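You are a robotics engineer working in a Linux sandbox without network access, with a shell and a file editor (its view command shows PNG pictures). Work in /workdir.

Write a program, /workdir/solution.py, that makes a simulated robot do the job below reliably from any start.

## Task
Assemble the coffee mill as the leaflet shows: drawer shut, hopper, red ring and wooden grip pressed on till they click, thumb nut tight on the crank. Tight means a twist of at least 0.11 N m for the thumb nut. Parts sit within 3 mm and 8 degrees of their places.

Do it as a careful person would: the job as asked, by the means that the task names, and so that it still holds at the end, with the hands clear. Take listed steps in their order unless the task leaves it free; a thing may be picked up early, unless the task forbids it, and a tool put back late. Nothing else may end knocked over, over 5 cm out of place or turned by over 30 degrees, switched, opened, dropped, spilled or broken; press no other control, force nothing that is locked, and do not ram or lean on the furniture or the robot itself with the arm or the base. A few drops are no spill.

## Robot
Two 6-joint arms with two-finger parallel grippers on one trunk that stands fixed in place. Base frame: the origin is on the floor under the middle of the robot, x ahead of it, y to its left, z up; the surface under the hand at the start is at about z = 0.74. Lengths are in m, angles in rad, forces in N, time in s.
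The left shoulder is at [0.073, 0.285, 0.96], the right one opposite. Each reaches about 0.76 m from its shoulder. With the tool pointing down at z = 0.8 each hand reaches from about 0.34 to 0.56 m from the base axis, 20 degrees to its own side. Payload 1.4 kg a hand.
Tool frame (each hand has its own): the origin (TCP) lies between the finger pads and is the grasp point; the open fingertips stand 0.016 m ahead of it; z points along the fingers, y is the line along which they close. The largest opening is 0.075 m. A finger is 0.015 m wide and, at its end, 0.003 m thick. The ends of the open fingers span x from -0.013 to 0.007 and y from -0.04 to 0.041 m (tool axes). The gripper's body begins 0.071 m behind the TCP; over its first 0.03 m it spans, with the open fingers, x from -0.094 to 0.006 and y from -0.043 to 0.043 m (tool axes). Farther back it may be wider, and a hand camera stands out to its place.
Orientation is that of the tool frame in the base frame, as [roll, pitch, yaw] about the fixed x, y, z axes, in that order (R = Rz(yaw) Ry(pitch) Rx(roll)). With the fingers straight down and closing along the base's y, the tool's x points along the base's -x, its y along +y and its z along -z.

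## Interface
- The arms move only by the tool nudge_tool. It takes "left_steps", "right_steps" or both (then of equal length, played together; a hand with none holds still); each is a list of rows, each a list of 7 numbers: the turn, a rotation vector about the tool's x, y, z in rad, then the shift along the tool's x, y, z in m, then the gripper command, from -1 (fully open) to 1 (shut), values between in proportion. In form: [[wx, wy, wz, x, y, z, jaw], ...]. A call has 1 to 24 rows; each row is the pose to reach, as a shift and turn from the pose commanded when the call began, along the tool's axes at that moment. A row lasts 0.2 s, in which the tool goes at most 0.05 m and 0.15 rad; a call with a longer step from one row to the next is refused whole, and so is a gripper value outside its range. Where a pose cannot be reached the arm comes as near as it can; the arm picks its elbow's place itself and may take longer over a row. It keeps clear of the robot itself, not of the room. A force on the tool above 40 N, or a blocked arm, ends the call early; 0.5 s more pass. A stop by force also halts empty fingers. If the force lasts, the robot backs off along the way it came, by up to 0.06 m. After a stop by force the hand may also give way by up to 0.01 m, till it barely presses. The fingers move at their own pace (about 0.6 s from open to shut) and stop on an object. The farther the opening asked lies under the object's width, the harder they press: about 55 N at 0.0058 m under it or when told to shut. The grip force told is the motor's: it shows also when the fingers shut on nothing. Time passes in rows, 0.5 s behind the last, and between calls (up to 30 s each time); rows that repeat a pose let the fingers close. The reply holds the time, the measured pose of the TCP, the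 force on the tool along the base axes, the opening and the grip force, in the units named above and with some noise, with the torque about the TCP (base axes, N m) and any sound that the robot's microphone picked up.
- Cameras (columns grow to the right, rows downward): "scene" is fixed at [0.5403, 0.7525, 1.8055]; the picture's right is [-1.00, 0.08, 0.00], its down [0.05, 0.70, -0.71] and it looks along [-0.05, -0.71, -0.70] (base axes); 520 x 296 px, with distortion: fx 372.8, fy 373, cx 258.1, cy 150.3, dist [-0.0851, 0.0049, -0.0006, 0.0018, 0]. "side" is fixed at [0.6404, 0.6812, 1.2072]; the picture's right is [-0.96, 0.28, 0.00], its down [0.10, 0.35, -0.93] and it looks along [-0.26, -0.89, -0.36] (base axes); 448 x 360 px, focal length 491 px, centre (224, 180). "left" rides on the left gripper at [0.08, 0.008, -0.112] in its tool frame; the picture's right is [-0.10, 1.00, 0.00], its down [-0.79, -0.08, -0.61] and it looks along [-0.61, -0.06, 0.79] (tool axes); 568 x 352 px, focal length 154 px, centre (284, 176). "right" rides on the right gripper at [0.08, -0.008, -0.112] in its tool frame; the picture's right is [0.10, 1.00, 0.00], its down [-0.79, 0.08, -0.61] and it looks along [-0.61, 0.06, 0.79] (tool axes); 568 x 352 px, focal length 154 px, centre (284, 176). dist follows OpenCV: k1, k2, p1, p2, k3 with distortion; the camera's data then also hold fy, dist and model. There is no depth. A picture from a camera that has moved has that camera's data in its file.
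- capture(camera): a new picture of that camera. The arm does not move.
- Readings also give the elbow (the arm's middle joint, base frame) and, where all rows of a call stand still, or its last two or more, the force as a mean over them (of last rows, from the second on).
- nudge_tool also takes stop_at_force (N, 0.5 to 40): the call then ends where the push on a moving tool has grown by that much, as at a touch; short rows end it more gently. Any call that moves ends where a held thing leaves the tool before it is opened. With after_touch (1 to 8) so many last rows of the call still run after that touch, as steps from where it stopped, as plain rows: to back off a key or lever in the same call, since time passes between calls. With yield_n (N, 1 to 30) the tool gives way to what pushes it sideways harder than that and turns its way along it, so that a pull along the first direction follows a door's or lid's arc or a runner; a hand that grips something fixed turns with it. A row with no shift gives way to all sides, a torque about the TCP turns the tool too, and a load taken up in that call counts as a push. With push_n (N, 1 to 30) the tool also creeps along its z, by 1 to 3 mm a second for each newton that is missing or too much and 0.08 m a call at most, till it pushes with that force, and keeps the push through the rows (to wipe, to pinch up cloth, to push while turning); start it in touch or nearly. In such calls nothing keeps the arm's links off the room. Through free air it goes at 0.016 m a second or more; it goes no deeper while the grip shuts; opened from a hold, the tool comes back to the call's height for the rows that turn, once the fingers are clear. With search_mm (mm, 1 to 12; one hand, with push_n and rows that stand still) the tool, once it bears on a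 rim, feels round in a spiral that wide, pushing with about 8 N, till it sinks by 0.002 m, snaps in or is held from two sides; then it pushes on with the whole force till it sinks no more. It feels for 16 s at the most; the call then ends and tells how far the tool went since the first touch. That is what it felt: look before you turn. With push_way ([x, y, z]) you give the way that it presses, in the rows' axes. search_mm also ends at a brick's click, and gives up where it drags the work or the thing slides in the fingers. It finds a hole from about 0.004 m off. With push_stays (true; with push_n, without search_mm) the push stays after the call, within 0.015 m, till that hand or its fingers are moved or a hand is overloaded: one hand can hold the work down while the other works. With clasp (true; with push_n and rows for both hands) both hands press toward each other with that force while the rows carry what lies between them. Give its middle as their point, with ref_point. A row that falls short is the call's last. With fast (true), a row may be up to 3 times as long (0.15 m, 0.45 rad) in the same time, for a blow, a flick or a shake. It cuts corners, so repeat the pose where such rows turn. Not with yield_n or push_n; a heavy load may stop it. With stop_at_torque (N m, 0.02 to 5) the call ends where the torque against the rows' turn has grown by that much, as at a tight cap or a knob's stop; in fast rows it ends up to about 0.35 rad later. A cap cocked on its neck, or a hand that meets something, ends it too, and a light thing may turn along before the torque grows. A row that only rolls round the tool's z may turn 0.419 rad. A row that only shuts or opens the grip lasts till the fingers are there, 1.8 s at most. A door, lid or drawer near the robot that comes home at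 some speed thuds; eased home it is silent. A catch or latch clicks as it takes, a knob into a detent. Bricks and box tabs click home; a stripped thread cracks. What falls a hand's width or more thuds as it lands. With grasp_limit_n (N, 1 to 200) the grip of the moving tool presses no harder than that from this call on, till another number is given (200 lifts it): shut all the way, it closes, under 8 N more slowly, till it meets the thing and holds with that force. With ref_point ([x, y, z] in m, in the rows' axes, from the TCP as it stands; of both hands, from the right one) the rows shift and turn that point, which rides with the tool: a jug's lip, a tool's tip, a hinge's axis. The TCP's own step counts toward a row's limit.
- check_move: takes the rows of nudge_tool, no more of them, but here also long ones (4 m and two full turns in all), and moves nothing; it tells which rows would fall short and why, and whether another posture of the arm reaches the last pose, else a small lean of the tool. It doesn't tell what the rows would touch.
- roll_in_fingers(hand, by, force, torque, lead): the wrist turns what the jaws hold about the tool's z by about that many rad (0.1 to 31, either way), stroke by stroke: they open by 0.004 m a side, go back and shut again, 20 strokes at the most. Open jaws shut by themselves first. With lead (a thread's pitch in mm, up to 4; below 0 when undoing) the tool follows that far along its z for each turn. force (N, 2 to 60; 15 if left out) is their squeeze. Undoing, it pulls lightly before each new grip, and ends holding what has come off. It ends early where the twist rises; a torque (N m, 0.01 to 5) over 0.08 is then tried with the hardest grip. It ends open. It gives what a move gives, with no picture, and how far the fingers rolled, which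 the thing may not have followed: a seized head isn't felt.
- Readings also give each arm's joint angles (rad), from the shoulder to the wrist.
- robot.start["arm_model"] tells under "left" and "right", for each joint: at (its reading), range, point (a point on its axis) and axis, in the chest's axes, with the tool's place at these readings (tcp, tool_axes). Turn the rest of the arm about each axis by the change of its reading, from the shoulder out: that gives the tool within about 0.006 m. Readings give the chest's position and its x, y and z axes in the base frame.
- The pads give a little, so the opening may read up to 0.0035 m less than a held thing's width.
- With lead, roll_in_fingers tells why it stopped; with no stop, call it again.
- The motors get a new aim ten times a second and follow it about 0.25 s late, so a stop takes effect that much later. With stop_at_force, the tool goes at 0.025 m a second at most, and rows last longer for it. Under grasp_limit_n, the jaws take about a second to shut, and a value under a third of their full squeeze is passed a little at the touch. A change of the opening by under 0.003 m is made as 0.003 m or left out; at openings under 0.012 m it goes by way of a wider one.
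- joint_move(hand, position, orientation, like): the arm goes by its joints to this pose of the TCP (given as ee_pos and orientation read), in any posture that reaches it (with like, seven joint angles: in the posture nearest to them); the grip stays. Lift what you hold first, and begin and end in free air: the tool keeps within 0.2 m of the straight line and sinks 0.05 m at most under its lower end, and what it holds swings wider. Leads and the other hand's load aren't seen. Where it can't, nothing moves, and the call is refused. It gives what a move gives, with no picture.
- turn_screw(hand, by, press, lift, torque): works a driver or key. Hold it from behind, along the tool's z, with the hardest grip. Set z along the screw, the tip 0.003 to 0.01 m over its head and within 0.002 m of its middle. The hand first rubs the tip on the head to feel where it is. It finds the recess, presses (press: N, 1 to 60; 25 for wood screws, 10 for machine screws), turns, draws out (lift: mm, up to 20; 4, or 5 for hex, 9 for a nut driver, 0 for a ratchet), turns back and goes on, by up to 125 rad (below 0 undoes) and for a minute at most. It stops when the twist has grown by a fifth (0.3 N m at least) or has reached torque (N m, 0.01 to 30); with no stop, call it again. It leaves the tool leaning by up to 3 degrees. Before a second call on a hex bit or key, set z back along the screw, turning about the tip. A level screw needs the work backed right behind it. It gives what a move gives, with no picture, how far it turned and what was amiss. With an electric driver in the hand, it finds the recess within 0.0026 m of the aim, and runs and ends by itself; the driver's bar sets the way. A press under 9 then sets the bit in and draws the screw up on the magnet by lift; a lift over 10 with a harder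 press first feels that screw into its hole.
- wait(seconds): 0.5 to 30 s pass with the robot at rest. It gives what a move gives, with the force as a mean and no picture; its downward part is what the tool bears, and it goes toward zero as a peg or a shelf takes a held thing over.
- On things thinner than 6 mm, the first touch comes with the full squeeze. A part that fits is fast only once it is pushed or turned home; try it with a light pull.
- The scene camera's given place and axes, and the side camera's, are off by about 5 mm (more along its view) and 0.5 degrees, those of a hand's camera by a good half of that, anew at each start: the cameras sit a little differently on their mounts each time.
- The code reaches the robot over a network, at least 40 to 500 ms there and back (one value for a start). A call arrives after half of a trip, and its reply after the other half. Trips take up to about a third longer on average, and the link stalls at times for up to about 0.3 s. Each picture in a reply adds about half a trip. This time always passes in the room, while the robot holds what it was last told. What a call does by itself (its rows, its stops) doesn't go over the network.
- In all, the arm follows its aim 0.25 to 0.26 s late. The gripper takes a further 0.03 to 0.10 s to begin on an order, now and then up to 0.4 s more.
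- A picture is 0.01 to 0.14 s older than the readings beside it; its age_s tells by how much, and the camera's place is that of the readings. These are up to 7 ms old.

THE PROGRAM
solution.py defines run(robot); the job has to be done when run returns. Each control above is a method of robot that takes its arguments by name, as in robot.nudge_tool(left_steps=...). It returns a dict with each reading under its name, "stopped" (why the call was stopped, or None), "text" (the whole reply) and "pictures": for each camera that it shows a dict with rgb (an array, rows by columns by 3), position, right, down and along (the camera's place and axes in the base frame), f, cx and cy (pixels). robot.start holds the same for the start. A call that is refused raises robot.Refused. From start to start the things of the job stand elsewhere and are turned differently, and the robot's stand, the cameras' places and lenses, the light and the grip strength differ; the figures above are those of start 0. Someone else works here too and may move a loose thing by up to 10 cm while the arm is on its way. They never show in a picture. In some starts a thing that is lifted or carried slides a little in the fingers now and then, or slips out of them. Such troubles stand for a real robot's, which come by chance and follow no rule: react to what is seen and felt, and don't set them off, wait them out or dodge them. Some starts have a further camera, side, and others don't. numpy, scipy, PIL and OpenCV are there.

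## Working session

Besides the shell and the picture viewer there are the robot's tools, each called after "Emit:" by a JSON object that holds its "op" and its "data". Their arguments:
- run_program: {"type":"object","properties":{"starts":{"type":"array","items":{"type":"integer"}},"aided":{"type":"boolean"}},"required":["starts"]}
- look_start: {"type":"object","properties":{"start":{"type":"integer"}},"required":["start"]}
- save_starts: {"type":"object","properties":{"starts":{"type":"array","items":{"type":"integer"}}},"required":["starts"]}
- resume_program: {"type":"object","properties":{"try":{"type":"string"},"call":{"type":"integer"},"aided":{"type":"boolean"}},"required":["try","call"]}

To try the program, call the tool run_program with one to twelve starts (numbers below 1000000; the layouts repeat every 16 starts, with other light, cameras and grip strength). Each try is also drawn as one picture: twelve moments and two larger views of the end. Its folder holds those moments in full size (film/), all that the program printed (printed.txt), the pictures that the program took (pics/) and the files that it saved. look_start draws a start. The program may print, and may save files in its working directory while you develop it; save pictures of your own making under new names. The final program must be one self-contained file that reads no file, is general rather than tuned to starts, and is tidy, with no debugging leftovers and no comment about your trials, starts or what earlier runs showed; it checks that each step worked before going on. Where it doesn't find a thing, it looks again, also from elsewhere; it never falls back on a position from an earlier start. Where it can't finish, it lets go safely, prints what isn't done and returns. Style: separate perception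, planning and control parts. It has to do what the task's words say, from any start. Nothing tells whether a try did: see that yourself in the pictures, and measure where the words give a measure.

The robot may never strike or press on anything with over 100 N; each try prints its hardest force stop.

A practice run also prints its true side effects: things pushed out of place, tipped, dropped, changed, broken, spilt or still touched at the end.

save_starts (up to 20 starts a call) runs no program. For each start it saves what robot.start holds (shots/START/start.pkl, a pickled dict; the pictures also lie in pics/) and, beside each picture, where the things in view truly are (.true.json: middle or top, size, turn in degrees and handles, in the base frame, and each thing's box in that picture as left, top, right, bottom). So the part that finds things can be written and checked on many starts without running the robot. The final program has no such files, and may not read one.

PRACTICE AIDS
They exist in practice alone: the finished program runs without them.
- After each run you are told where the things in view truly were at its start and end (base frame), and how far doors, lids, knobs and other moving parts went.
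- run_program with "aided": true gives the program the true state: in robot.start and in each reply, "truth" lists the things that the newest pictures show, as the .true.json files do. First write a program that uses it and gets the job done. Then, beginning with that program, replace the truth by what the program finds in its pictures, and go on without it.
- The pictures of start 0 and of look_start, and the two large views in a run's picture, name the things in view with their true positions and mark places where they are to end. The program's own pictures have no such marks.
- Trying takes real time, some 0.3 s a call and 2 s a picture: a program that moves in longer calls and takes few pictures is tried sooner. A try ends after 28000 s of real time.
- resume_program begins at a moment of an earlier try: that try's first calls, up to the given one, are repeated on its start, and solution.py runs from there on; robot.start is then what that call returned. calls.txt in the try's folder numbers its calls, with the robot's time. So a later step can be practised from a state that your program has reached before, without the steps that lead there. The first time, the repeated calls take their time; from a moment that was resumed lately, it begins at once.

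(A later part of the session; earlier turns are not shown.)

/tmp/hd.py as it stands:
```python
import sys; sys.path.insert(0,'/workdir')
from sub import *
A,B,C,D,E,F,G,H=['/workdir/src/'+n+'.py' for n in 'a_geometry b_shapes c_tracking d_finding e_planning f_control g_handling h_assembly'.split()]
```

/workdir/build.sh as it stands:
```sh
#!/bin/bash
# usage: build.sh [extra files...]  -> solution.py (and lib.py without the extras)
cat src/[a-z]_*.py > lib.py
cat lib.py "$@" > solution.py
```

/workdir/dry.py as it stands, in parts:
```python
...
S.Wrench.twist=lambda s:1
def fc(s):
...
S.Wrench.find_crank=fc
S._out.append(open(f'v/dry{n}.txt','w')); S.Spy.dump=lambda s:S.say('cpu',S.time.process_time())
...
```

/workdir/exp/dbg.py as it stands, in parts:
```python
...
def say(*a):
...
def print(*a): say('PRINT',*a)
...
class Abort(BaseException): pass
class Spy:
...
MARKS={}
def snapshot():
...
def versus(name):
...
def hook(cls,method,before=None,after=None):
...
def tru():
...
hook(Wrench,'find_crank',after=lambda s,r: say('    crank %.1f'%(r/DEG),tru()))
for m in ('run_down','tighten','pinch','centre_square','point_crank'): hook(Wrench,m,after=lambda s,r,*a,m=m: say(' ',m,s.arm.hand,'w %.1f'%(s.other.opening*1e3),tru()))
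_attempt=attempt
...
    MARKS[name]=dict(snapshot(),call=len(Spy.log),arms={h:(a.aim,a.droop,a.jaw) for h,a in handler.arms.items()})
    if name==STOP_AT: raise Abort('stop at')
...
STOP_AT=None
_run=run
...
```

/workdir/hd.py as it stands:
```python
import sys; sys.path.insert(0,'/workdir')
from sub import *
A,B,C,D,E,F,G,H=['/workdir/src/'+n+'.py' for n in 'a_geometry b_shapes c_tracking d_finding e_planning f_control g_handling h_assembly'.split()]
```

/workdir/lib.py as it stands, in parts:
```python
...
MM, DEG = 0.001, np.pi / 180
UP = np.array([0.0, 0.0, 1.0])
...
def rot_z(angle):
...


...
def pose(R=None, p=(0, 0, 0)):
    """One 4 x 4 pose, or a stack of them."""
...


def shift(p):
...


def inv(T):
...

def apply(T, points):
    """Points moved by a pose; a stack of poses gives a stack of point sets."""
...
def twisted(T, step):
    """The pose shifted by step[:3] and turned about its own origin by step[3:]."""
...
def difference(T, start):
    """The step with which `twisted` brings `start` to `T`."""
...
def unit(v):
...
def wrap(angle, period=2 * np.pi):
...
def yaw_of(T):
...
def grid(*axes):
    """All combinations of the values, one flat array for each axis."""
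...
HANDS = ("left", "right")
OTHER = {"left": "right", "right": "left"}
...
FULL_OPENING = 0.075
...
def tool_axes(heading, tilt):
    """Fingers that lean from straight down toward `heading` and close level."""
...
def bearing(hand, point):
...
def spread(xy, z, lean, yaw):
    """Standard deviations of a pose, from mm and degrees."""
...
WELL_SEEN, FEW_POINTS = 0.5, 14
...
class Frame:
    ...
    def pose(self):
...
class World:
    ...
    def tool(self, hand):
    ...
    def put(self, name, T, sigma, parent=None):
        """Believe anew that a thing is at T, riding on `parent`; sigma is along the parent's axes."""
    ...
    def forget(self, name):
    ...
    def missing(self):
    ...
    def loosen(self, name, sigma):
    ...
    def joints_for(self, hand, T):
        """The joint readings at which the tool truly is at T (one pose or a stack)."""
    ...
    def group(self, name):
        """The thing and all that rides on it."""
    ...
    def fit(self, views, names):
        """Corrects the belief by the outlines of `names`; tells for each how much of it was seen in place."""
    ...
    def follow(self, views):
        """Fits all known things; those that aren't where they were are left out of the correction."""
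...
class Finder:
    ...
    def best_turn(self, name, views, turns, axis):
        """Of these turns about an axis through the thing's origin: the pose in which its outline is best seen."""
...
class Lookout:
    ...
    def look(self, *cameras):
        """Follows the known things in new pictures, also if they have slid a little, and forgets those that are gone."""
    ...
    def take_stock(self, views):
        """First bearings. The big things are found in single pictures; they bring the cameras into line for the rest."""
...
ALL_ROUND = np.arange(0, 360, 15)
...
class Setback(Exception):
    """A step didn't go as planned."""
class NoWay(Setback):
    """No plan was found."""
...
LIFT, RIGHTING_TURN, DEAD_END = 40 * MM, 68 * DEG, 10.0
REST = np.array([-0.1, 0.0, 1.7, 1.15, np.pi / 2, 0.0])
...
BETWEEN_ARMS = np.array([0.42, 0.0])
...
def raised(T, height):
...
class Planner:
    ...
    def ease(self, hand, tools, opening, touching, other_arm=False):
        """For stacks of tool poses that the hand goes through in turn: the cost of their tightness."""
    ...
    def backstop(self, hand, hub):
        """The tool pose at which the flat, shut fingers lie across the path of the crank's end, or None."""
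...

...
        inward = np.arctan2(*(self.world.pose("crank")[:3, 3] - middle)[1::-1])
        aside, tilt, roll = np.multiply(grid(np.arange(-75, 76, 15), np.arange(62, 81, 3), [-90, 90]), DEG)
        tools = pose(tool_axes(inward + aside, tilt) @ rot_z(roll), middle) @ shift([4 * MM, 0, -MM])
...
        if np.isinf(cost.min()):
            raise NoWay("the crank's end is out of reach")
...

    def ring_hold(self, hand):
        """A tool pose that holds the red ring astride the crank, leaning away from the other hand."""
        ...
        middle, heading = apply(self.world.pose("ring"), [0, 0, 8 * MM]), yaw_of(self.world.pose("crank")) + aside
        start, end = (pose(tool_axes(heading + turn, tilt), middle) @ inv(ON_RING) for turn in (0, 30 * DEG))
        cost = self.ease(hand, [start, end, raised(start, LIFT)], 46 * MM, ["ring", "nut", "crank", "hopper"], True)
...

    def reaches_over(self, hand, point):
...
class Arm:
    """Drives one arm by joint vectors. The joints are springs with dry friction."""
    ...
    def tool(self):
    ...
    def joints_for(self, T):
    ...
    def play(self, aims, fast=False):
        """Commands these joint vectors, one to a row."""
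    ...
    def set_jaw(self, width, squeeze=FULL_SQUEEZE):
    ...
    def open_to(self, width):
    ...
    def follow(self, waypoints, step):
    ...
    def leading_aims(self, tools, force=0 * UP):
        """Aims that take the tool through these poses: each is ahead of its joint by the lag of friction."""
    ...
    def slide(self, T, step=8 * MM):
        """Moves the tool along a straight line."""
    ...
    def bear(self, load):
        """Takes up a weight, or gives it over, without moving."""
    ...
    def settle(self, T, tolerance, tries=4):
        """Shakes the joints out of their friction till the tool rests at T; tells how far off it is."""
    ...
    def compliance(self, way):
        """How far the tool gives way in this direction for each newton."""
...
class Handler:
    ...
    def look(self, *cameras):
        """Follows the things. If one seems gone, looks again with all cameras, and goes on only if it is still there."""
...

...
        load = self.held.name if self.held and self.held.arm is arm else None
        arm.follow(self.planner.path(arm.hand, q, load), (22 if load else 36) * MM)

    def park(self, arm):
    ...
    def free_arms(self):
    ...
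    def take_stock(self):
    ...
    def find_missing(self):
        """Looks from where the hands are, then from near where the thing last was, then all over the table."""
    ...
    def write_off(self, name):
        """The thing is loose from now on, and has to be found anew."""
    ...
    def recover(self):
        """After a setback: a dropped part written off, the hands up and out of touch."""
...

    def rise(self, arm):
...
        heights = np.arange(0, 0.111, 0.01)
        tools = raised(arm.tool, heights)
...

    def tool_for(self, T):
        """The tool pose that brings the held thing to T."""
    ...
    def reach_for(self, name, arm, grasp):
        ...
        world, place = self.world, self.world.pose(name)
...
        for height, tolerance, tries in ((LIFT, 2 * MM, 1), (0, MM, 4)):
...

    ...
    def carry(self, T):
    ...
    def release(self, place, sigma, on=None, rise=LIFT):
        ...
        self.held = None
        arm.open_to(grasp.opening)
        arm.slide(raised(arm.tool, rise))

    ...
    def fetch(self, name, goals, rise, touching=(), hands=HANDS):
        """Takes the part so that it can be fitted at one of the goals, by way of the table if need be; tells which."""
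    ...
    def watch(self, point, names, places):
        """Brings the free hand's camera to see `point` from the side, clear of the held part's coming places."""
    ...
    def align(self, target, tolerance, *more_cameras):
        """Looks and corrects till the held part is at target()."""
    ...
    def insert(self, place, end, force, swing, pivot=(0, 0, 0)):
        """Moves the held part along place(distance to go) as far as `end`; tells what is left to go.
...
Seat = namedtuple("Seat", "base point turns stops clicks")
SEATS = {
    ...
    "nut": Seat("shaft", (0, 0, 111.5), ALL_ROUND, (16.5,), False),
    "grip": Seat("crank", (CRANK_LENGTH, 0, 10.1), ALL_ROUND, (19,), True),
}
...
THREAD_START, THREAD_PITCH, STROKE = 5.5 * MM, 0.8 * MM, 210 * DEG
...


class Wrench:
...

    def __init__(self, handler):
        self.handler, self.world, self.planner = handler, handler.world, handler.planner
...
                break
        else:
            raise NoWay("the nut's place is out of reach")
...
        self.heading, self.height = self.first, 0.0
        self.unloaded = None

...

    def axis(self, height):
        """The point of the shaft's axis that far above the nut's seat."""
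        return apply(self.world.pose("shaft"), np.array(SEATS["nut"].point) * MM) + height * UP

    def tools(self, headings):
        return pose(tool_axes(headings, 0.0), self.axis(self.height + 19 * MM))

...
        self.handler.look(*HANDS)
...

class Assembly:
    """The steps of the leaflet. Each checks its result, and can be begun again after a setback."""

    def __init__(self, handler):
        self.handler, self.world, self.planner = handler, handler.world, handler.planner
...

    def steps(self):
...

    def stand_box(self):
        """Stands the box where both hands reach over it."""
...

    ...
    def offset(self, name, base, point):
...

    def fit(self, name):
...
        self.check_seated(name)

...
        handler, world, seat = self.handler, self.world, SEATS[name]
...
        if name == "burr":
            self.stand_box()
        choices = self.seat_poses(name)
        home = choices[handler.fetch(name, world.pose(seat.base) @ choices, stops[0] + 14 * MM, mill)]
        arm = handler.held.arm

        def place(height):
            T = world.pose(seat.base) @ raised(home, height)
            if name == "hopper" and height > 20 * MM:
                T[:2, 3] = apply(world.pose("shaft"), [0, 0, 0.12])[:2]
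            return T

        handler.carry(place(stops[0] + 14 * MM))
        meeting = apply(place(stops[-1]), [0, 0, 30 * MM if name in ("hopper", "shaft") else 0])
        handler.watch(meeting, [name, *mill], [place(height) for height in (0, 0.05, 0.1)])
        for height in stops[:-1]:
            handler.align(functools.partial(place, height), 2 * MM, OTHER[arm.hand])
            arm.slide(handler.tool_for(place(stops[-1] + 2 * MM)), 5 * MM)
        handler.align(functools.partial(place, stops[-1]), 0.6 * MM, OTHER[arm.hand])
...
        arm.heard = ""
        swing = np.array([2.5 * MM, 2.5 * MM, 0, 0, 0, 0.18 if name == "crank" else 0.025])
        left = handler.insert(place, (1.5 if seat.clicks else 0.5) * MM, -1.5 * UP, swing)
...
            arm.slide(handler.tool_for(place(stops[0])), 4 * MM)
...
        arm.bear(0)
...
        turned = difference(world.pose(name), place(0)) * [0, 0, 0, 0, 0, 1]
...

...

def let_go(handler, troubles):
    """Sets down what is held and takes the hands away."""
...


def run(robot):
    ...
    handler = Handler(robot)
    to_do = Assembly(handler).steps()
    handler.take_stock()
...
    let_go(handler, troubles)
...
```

```bash
cd /workdir && grep -c "def press_home\|def ring_hold\|def reach_for" src/*.py | grep -v ":0" && cat > /tmp/e4.py <<'E_'
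from hd import *
sub(G,'''    def rise(self, arm):
''','''    def rise(self, arm):
        if abs(arm.tool[2, 1]) > 0.85 and arm in self.free_arms():
            arm.slide(arm.tool @ BACK_OFF)
''')
sub(H,'''"grip": Seat("crank", (CRANK_LENGTH, 0, 10.1), ALL_ROUND, (19,), True)''','''"grip": Seat("crank", (CRANK_LENGTH, 0, 10.1), ALL_ROUND, (19,), True)''')
between(H,'SNUG, TIGHT, CRANK_PLAY','class Assembly:','''SNUG, SEATING_TWIST, TIGHT, VERY_TIGHT = 0.07, 0.11, 0.2, 0.23
SQUARE_ASKEW = 19 * DEG
GRIP_AND_CRANK = 46.5 * MM


class Wrench:
    """Work on the shaft: one hand turns it from above, the other holds the crank back and feels the twist."""

    def __init__(self, handler):
        self.handler, self.world, self.planner = handler, handler.world, handler.planner
        hub = self.hub()
        for hand in HANDS[::-1]:
            self.backstop = self.planner.backstop(OTHER[hand], hub)
            if self.backstop is not None and self.planner.reaches_over(hand, hub + 55 * MM * UP):
                break
        else:
            raise NoWay("the nut's place is out of reach")
        self.arm, self.other = handler.arms[hand], handler.arms[OTHER[hand]]
        self.first = bearing(hand, hub) + STROKE / 2
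        self.heading, self.height = self.first, 0.0
        self.unloaded = None

    def hub(self):
        return apply(self.world.pose("shaft"), np.array(SEATS["crank"].point) * MM)

    def axis(self, height):
        """The point of the shaft's axis that far above the nut's seat."""
        return apply(self.world.pose("shaft"), np.array(SEATS["nut"].point) * MM) + height * UP

    def tools(self, headings):
        return pose(tool_axes(headings, 0.0), self.axis(self.height + 19 * MM))

    def come_to(self, arm, opening, target, before):
        """Brings a hand to a pose at the mill, with a look from the pose before it."""
        self.handler.travel(arm, arm.joints_for(before), opening)
        arm.settle(before, 2 * MM, 1)
        on_box = inv(self.world.pose("box")) @ target
        self.handler.look(*HANDS)
        target = self.world.pose("box") @ on_box
        arm.slide(target, 5 * MM)
        arm.settle(target, MM)
        return target

    def block(self):
        self.come_to(self.other, 4 * MM, self.backstop, raised(self.backstop, LIFT))
        self.unloaded = self.other.tool[:3, 3]

    def come_to_nut(self):
        self.heading = self.first
        self.come_to(self.arm, 44 * MM, self.tools(self.first), raised(self.tools(self.first), LIFT))

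    def twist(self):
        """The clockwise twist on the crank (N m), from how far it pushes the soft arm aside."""
        way = np.cross(unit((self.unloaded - self.axis(0)) * [1, 1, 0]), UP)
        return (self.other.tool[:3, 3] - self.unloaded) @ way / self.other.compliance(way) * CRANK_LENGTH * MM

    def turn_to(self, heading, force=0.0):
        arm, fast = self.arm, abs(heading - self.heading) > 3
        headings = np.linspace(self.heading, heading, int(abs(heading - self.heading) / (0.31 if fast else 0.1)) + 3)
        self.heading = heading
        arm.play([arm.aim, *arm.leading_aims(self.tools(headings[1:]), -force * UP)], fast)

    def regrip(self, tolerance=1.2 * MM):
        self.arm.set_jaw(36 * MM)
        self.turn_to(self.first)
        self.arm.settle(self.tools(self.first), tolerance, 2)

    def run_down(self):
        """Long strokes with fingers that slip when the nut is snug."""
        for stroke in range(22):
            self.arm.set_jaw(0, 8 if stroke < 2 else 16)
            self.turn_to(self.first - STROKE, 1.5 if stroke == 0 else 0)
            snug = stroke > 1 and self.twist() > SNUG
            self.height = max(self.height - THREAD_PITCH * STROKE / (2 * np.pi), 0)
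            self.regrip(2.5 * MM)
            if snug:
                return
        raise Setback("the nut doesn't come to a seat")

    def tighten(self):
        """Short turns with the full grip, till the twist has risen by the asked amount over what friction takes."""
        self.arm.open_to(0)
        twists = []
        for _ in range(100):
            if self.heading < self.first - STROKE + 7 * DEG:
                self.regrip()
                self.arm.open_to(0)
            self.turn_to(self.heading - 6 * DEG)
            twists.append(max([self.twist(), *twists]))
            if twists[-1] > max(TIGHT, twists[-7:][0] + SEATING_TWIST) or twists[-4:][0] > VERY_TIGHT:
                self.turn_to(self.heading + 6 * DEG)
                self.arm.open_to(44 * MM)
                return
        raise Setback("the nut doesn't get tight")

    def find_crank(self):
        """The crank's direction, wherever it has been turned to."""
        world, lookout = self.world, self.handler.lookout
        world.forget("crank")
        world.loosen("box", spread(3, 0, 0, 2))
        try:
            views = self.handler.look(*HANDS)
        finally:
            world.put("crank", shift(self.hub()), np.ones(6), world.things["box"])
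        place = lookout.finder.best_turn("crank", views, np.arange(0, 360, 5) * DEG, UP)
        world.put("crank", place, spread(0.5, 0.5, 1, 4), world.things["box"])
        if world.follow(views).get("crank", 0) < WELL_SEEN:
            raise Setback("the crank can't be made out")
        return yaw_of(world.pose("crank"))

    def pinch(self):
        """Squeezes the wooden grip and the crank's end together, so that nothing levers on the shaft."""
        middle = apply(self.world.pose("crank"), [CRANK_LENGTH * MM, 0, GRIP_AND_CRANK / 2])
        target = self.planner.pinch(self.other.hand, middle)
        self.come_to(self.other, FULL_OPENING, target, target @ BACK_OFF)
        self.other.set_jaw(0, 40)
        self.other.play([self.other.aim] * 8)
        if abs(self.other.opening - GRIP_AND_CRANK) > 6 * MM:
            raise Setback("the fingers didn't get the wooden grip")

    def centre_square(self):
        """Tightening leaves the square askew in the crank's hole. Turns it back by the ring, which is fast on the shaft."""
        arm, hold = self.arm, self.planner.ring_hold(self.arm.hand)
        hold = self.come_to(arm, 46 * MM, hold, raised(hold, LIFT))
        arm.open_to(0)

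        def lead():
            to_end = self.other.tool[:3, 3] - (arm.tool @ ON_RING)[:3, 3]
            return np.arctan2(arm.tool[1, 1], arm.tool[0, 1]) - np.arctan2(to_end[1], to_end[0])

        start = lead()
        for turn in np.arange(3, 37, 3) * DEG:
            arm.slide(twisted(hold @ ON_RING, np.r_[0, 0, 0, turn * UP]) @ inv(ON_RING), 3 * MM)
            if wrap(lead() - start) > SQUARE_ASKEW - 1.5 * DEG:
                break
        arm.open_to(46 * MM)
        arm.slide(raised(arm.tool, LIFT))

    def point_crank(self):
        """Turns shaft and crank clockwise by the nut, till the crank points as in the leaflet."""
        self.handler.park(self.other)
        self.come_to_nut()
        for _ in range(7):
            turn = (self.find_crank() - yaw_of(self.world.pose("box")) + 2.5 * DEG) % (2 * np.pi) - 2.5 * DEG
            if turn < 2.5 * DEG:
                return self.arm.slide(raised(self.arm.tool, LIFT))
            self.regrip()
            self.arm.set_jaw(0, 16)
            self.turn_to(self.first - min(turn if turn < 20 * DEG else turn - 6 * DEG, 170 * DEG))
            self.arm.open_to(44 * MM)
        raise Setback("the crank doesn't point the right way")


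''')
sub(G,'''    def travel(self, arm, q):
''','''    def travel(self, arm, q, opening=None):
        if opening is not None and abs(arm.opening - opening) > 2 * MM:
            arm.open_to(opening)
''')
sub(G,'''        arm.open_to(grasp.opening)
        self.travel(arm, arm.joints_for(raised(place @ grasp.approach, LIFT)))''','''        self.travel(arm, arm.joints_for(raised(place @ grasp.approach, LIFT)), grasp.opening)''')
sub(E,'''BACK_OFF = shift([0, 0, -40 * MM])''','''BACK_OFF, ON_RING = shift([0, 0, -40 * MM]), shift([0, 0, 10 * MM])''')
sub(E,'''middle) @ shift([0, 0, -10 * MM]) for turn''','''middle) @ inv(ON_RING) for turn''')
between(E,'    def pinch(','    def ring_hold(','''    def pinch(self, hand, middle):
        """The tool pose at which the flat fingers close on the wooden grip from above and on the crank from below."""
        inward = np.arctan2(*(self.world.pose("crank")[:3, 3] - middle)[1::-1])
        aside, tilt, roll = np.multiply(grid(np.arange(-75, 76, 15), np.arange(62, 81, 3), [-90, 90]), DEG)
        tools = pose(tool_axes(inward + aside, tilt) @ rot_z(roll), middle) @ shift([4 * MM, 0, -MM])
        cost = self.ease(hand, [tools, tools @ BACK_OFF], FULL_OPENING, ["grip", "crank"])
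        if np.isinf(cost.min()):
            raise NoWay("the crank's end is out of reach")
        return tools[(cost + 10 * (tilt - 76 * DEG) ** 2 + 0.3 * aside ** 2).argmin()]

''')
between(H,'        self.site = None','    def stand_box(','''        self.site = self.wrench = None
        self.grip_clicked = False

    def steps(self):
        """What is to be done, the part that it needs, and how."""
        fits = [("fit the " + name, name, functools.partial(self.fit, name)) for name in ("burr", "shaft", "hopper", "ring", "crank")]
        return [("stand the box ready", "box", self.stand_box), ("shut the drawer", "drawer", self.fit_drawer), *fits,
                ("tighten the nut", "nut", self.fit_nut), ("put the grip on", "grip", self.fit_grip),
                ("press the grip home", "box", self.press_grip), ("point the crank", "box", lambda: self.wrench.point_crank())]

''')
between(H,'    def fit(self, name):','def let_go(','''    def fit(self, name):
        if name not in self.world.group("box"):
            self.put_on(name)
        self.check_seated(name)

    def put_on(self, name):
        handler, world, seat = self.handler, self.world, SEATS[name]
        mill, stops = world.group("box"), np.array(seat.stops) * MM
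        if name == "burr":
            self.stand_box()
        choices = self.seat_poses(name)
        home = choices[handler.fetch(name, world.pose(seat.base) @ choices, stops[0] + 14 * MM, mill)]
        arm = handler.held.arm

        def place(height):
            T = world.pose(seat.base) @ raised(home, height)
            if name == "hopper" and height > 20 * MM:
                T[:2, 3] = apply(world.pose("shaft"), [0, 0, 0.12])[:2]
            return T

        handler.carry(place(stops[0] + 14 * MM))
        meeting = apply(place(stops[-1]), [0, 0, 30 * MM if name in ("hopper", "shaft") else 0])
        handler.watch(meeting, [name, *mill], [place(height) for height in (0, 0.05, 0.1)])
        for height in stops[:-1]:
            handler.align(functools.partial(place, height), 2 * MM, OTHER[arm.hand])
            arm.slide(handler.tool_for(place(stops[-1] + 2 * MM)), 5 * MM)
        handler.align(functools.partial(place, stops[-1]), 0.6 * MM, OTHER[arm.hand])
        if name == "grip" and handler.lookout.matches.get("crank", 0) < WELL_SEEN:
            raise Setback("the crank has turned away")
        arm.heard = ""
        swing = np.array([2.5 * MM, 2.5 * MM, 0, 0, 0, 0.18 if name == "crank" else 0.025])
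        left = handler.insert(place, (1.5 if seat.clicks else 0.5) * MM, -1.5 * UP, swing)
        if left > (5 if seat.clicks else 2.5) * MM or seat.clicks and name != "grip" and not arm.press_home():
            arm.slide(handler.tool_for(place(stops[0])), 4 * MM)
            raise Setback("the %s doesn't go home" % name)
        arm.bear(0)
        self.grip_clicked = name == "grip" and "snap" in arm.heard
        turned = difference(world.pose(name), place(0)) * [0, 0, 0, 0, 0, 1]
        sigma = spread(0.5, 0.7, 5 if name == "crank" else 0.7, 2)
        handler.release(twisted(place(0), turned), sigma, "crank" if name == "grip" else "box", 50 * MM)

    def check_seated(self, name):
        self.world.loosen("box", spread(0.5, 0, 0, 0.3))
        self.handler.look(*HANDS)
        if self.handler.lookout.matches.get(name, 1) < 0.3:
            self.handler.write_off(name)
            raise Setback("the %s isn't on its seat" % name)

    def fit_nut(self):
        handler, world = self.handler, self.world
        self.wrench = wrench = Wrench(handler)
        if "nut" in world.group("box"):
            handler.park(wrench.arm)
            wrench.block()
            wrench.height = max((world.pose("nut")[:3, 3] - wrench.axis(0))[2], 0)
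            wrench.come_to_nut()
        else:
            self.start_nut()
        wrench.run_down()
        wrench.tighten()
        world.put("nut", shift(wrench.axis(0)), spread(0.4, 1.5, 0.5, 1), world.things["box"])
        wrench.find_crank()
        if self.offset("nut", "shaft", np.array(SEATS["nut"].point) * MM)[2] > 2.5 * MM:
            raise Setback("the nut isn't down")
        for arm in (wrench.arm, wrench.other):
            arm.slide(raised(arm.tool, LIFT))

    def start_nut(self):
        handler, world, wrench = self.handler, self.world, self.wrench
        handler.fetch("nut", world.pose("shaft") @ self.seat_poses("nut"), 28 * MM, world.group("box"), [wrench.arm.hand])

        def place(height):
            T = shift(wrench.axis(height))
            return T @ pose(rot_z(wrench.first + np.pi - yaw_of(handler.tool_for(T))))

        handler.park(wrench.arm)
        wrench.block()
        handler.carry(place(28 * MM))
        handler.align(functools.partial(place, SEATS["nut"].stops[0] * MM), 0.6 * MM, wrench.other.hand)
        swing = np.array([1.5 * MM, 1.5 * MM, 0, 0, 0, 0])
        if handler.insert(place, THREAD_START + 0.5 * MM, -UP, swing) > THREAD_START + 2.5 * MM:
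            raise Setback("the nut doesn't go over the shaft's end")
        world.put("nut", world.pose("nut"), spread(0.3, 3, 0.3, 1), world.things["box"])
        handler.held, wrench.arm.load, wrench.height = None, 0.0, THREAD_START

    def fit_grip(self):
        if self.handler.lookout.matches.get("crank", 1) < WELL_SEEN:
            self.wrench.find_crank()
        if "grip" not in self.world.group("box"):
            self.world.loosen("crank", spread(0, 0, 0, 5))
            self.put_on("grip")
        self.world.loosen("crank", spread(0, 0, 0, 3))
        self.check_seated("grip")

    def press_grip(self):
        wrench, holder = self.wrench, self.wrench.other
        self.handler.park(wrench.arm)
        holder.heard = ""
        try:
            wrench.pinch()
        finally:
            self.grip_clicked |= "snap" in holder.heard
        if not self.grip_clicked:
            raise Setback("the grip hasn't clicked")
        wrench.centre_square()
        holder.open_to(FULL_OPENING)
        holder.slide(holder.tool @ BACK_OFF)


ATTEMPTS = 8


def attempt(handler, task, part, step, troubles):
    """Tries one step till it has worked; tells whether it has."""
    for count in range(ATTEMPTS):
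        try:
            if count:
                handler.recover()
            handler.find_missing()
            if not handler.world.known >= {part, "box"}:
                raise Setback("not found: " + ", ".join(handler.world.missing()))
            step()
            return True
        except troubles as trouble:
            print("Setback in trying to %s: %s" % (task, trouble))
    return False


''')
between(H,'    to_do = Assembly(handler).steps()',None,'''    to_do = Assembly(handler).steps()
    handler.take_stock()
    while to_do and attempt(handler, *to_do[0], troubles):
        del to_do[0]
    let_go(handler, troubles)
    print("Not done: " + ", ".join(task for task, _, _ in to_do) if to_do else "The mill is assembled.")
''')
X='/workdir/exp/dbg.py'
sub(X,"hook(Handler,'press',after=lambda s,r: say('  pressed',r,versus(s.held.name)))\n","")
sub(X,"('run_down','tighten','centre_crank','point_crank')","('run_down','tighten','pinch','centre_square','point_crank')")
sub(X,"say(' ',m,s.arm.hand,tru())","say(' ',m,s.arm.hand,'w %.1f'%(s.other.opening*1e3),tru())")
between(X,"def attempt(","STOP_AT=None",'''def attempt(handler,name,*a):
    MARKS[name]=dict(snapshot(),call=len(Spy.log),arms={h:(a.aim,a.droop,a.jaw) for h,a in handler.arms.items()})
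    if name==STOP_AT: raise Abort('stop at')
    return _attempt(handler,name,*a)
''')
between('/workdir/dry.py','def fc(s):','S.Wrench.find_crank','''def fc(s):
    T=s.world.pose('crank'); d=(s.backstop-T)[:2,3]; a=np.arctan2(d[1],d[0])+.22
    if 'grip' in s.world.group('box'): a=S.yaw_of(s.world.pose('box'))
    s.world.put('crank',S.pose(S.rot_z(a),T[:3,3]),np.ones(6),s.world.things['box']); s.handler.lookout.matches={'crank':1}; return a
S.Arm.press_home=lambda s:True
def pb(s): fake.width=.047; s.other.heard='snap'
S.hook(S.Wrench,'pinch',before=pb)
''')
E_
python /tmp/e4.py && ./build.sh exp/dbg.py && cat dryall.sh && time ./dryall.sh | tail -40
```

```text
src/e_planning.py:1
src/f_control.py:1
src/g_handling.py:1
#!/bin/bash
export OMP_NUM_THREADS=1
L=${@:-$(seq 0 15)}
echo $L | tr ' ' '\n' | xargs -P2 -I{} timeout 250 python3 dry.py {}
for n in $L; do echo "$n: $(grep 'PICK' v/dry$n.txt | awk '{printf "%s-%s%s ", substr($3,1,2), substr($4,1,1), $6}') $(grep 'PICK box' v/dry$n.txt | sed 's/.*goal//') $(tail -1 v/dry$n.txt | cut -c1-12)"; grep "Setback\|Error\|Not done" v/dry$n.txt | cut -c5-120 | uniq -c; done
0: bo-r0.4 dr-r1.5 dr-l0.2 bu-l1.0 bu-l0.0 sh-r2.9 ho-r0.9 ri-r0.1 cr-r0.2 nu-r0.6 gr-r0.0   [300. -25. 740.] yaw 165 245 cpu 26.9
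1: bo-l0.3 dr-l2.2 dr-r0.3 bu-l0.1 sh-l0.0 ho-l1.3 ho-r0.3 ri-l0.8 ri-l0.0 cr-r0.2 nu-r0.8 gr-l0.1   [300.   0. 740.] yaw 45 262 cpu 30.5
2: bo-r0.6 dr-l1.6 dr-r0.7 bu-l0.0 sh-l0.7 ho-r0.4 ri-l0.0 cr-l0.1 nu-r1.1 gr-r1.0 gr-r1.0 gr-r1.0 gr-r1.0 gr-r1.1 gr-l1.1 gr-l0.0   [300. -25. 740.] yaw 15 262 cpu 98.0
      5 PRINT Setback in trying to put the grip on: no free path for the right arm
3: bo-l0.7 dr-l1.2 dr-r0.9 bu-l0.2 sh-l0.4 ho-r8.2 ho-r0.0 ri-l0.0 cr-l1.0 cr-l0.1 nu-r0.8 nu-r0.4 gr-r0.0   [300. -50. 740.] yaw 30 274 cpu 40.0
4: bo-l0.9 dr-l0.3 bu-l0.0 sh-l0.7 ho-r1.8 ho-r0.5 ri-l0.9 cr-r0.3   [320.  25. 740.] yaw 180 173 cpu 73.0
      8 PRINT Setback in trying to tighten the nut: the nut is out of reach
      1 PRINT Not done: tighten the nut, put the grip on, press the grip home, point the crank
5: bu-r0.4 bo-l0.6 dr-l0.8 bu-l0.0 sh-l0.0 ho-r2.7 ho-l0.4 ri-l0.5 ri-l0.0 cr-r0.3 nu-r0.7 gr-r0.1   [300.   0. 740.] yaw 165 257 cpu 48.8
6: bo-r1.3 dr-l0.6 bu-l1.5 sh-l1.9 ho-r1.6 ho-r0.1 ri-r0.0 cr-r0.8 nu-r1.1 nu-l0.6 gr-r0.0   [300.  75. 740.] yaw 60 241 cpu 34.5
7: bo-r0.5 dr-r5.5 dr-l0.0 bu-r1.3 sh-r3.1 ho-r1.0 ho-l0.1 ri-r0.0 cr-r0.3 nu-r0.7 gr-r0.1   [320. -25. 740.] yaw 135 248 cpu 22.0
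8: cr-r0.5 bo-l0.4 dr-l0.1 bu-l0.0 sh-l1.6 ho-l0.7 ri-l0.0 cr-r0.0 nu-r1.0 nu-r0.7 gr-r0.1   [300.   0. 740.] yaw 120 245 cpu 35.4
9: bo-l1.0 dr-l1.1 dr-l0.5 bu-l1.1 bu-r0.1 sh-l0.0 ho-r1.0 ho-l0.0 ri-l1.2 cr-r1.7 nu-r1.2 nu-l0.4 gr-r0.0   [300.  75. 740.] yaw 135 275 cpu 42.9
10: bo-r0.4 dr-l0.9 bu-l0.0 sh-l0.1 ho-r0.7 ri-r0.0 cr-r0.2 nu-r0.7 gr-r0.1   [300.   0. 740.] yaw 165 219 cpu 21.3
11: bo-l0.4 dr-l1.4 dr-l0.3 bu-l0.2 sh-l0.0 ho-r0.9 ri-r1.1 ri-r0.0 cr-r0.2 nu-r0.7 gr-r0.1   [300.   0. 740.] yaw 165 243 cpu 31.6
12: bo-r0.6 dr-l2.0 dr-l0.2 bu-l0.0 sh-l0.7 ho-r0.5 ri-r0.0 cr-r0.4 nu-r1.3 nu-l0.6 gr-r1.5 gr-r0.0   [300.  25. 740.] yaw 105 252 cpu 37.8
13: bo-l0.8 dr-l1.3 dr-r0.8 bu-l0.1 sh-l1.2 ho-l3.0 ho-r0.3 ri-r0.7 ri-r0.0 cr-l0.4 nu-r0.7 gr-l1.4 gr-l0.0   [300. -50. 740.] yaw 60 274 cpu 41.4
14: ri-r0.3 bo-l0.4 dr-l0.9 dr-l0.3 bu-l0.1 sh-l0.7 ho-r1.5 ho-l0.2 ri-r0.0 cr-r0.1 nu-r0.7 gr-l0.1   [300.   0. 740.] yaw 150 260 cpu 38.5
15: bo-r0.5 dr-r1.2 dr-l0.0 bu-r4.5 bu-r0.1 sh-r4.8 ho-r0.7 ri-r0.0 cr-r0.0 nu-r0.7 gr-r0.1   [300.   0. 740.] yaw 165 245 cpu 36.5
real	5m51.316s
user	10m43.006s
sys	0m19.544s
```

```bash
cd /workdir && ls && wc -l src/*
```

```text
armfit.py
ba.py
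ba2.py
build.sh
dry.py
dry2.py
dryall.sh
exp
fingerfit.py
hd.py
lg.py
lg2.py
lib.py
log.pkl
mk.sh
mkres.py
modelfit.py
mont.py
o.sh
old
out.txt
par.json
pc.py
pics
runs
shape.json
shapes.tpl
shots
solution.py
src
src_v1
start0
sub.py
t1.py
t10.py
t2.py
t3.py
t4.py
t5.py
t6.py
t7.py
t8.py
t9.py
top.py
tp.py
tr.py
v
   382 src/a_geometry.py
   102 src/b_shapes.py
   465 src/c_tracking.py
   284 src/d_finding.py
   368 src/e_planning.py
   131 src/f_control.py
   255 src/g_handling.py
   419 src/h_assembly.py
  2406 total
```

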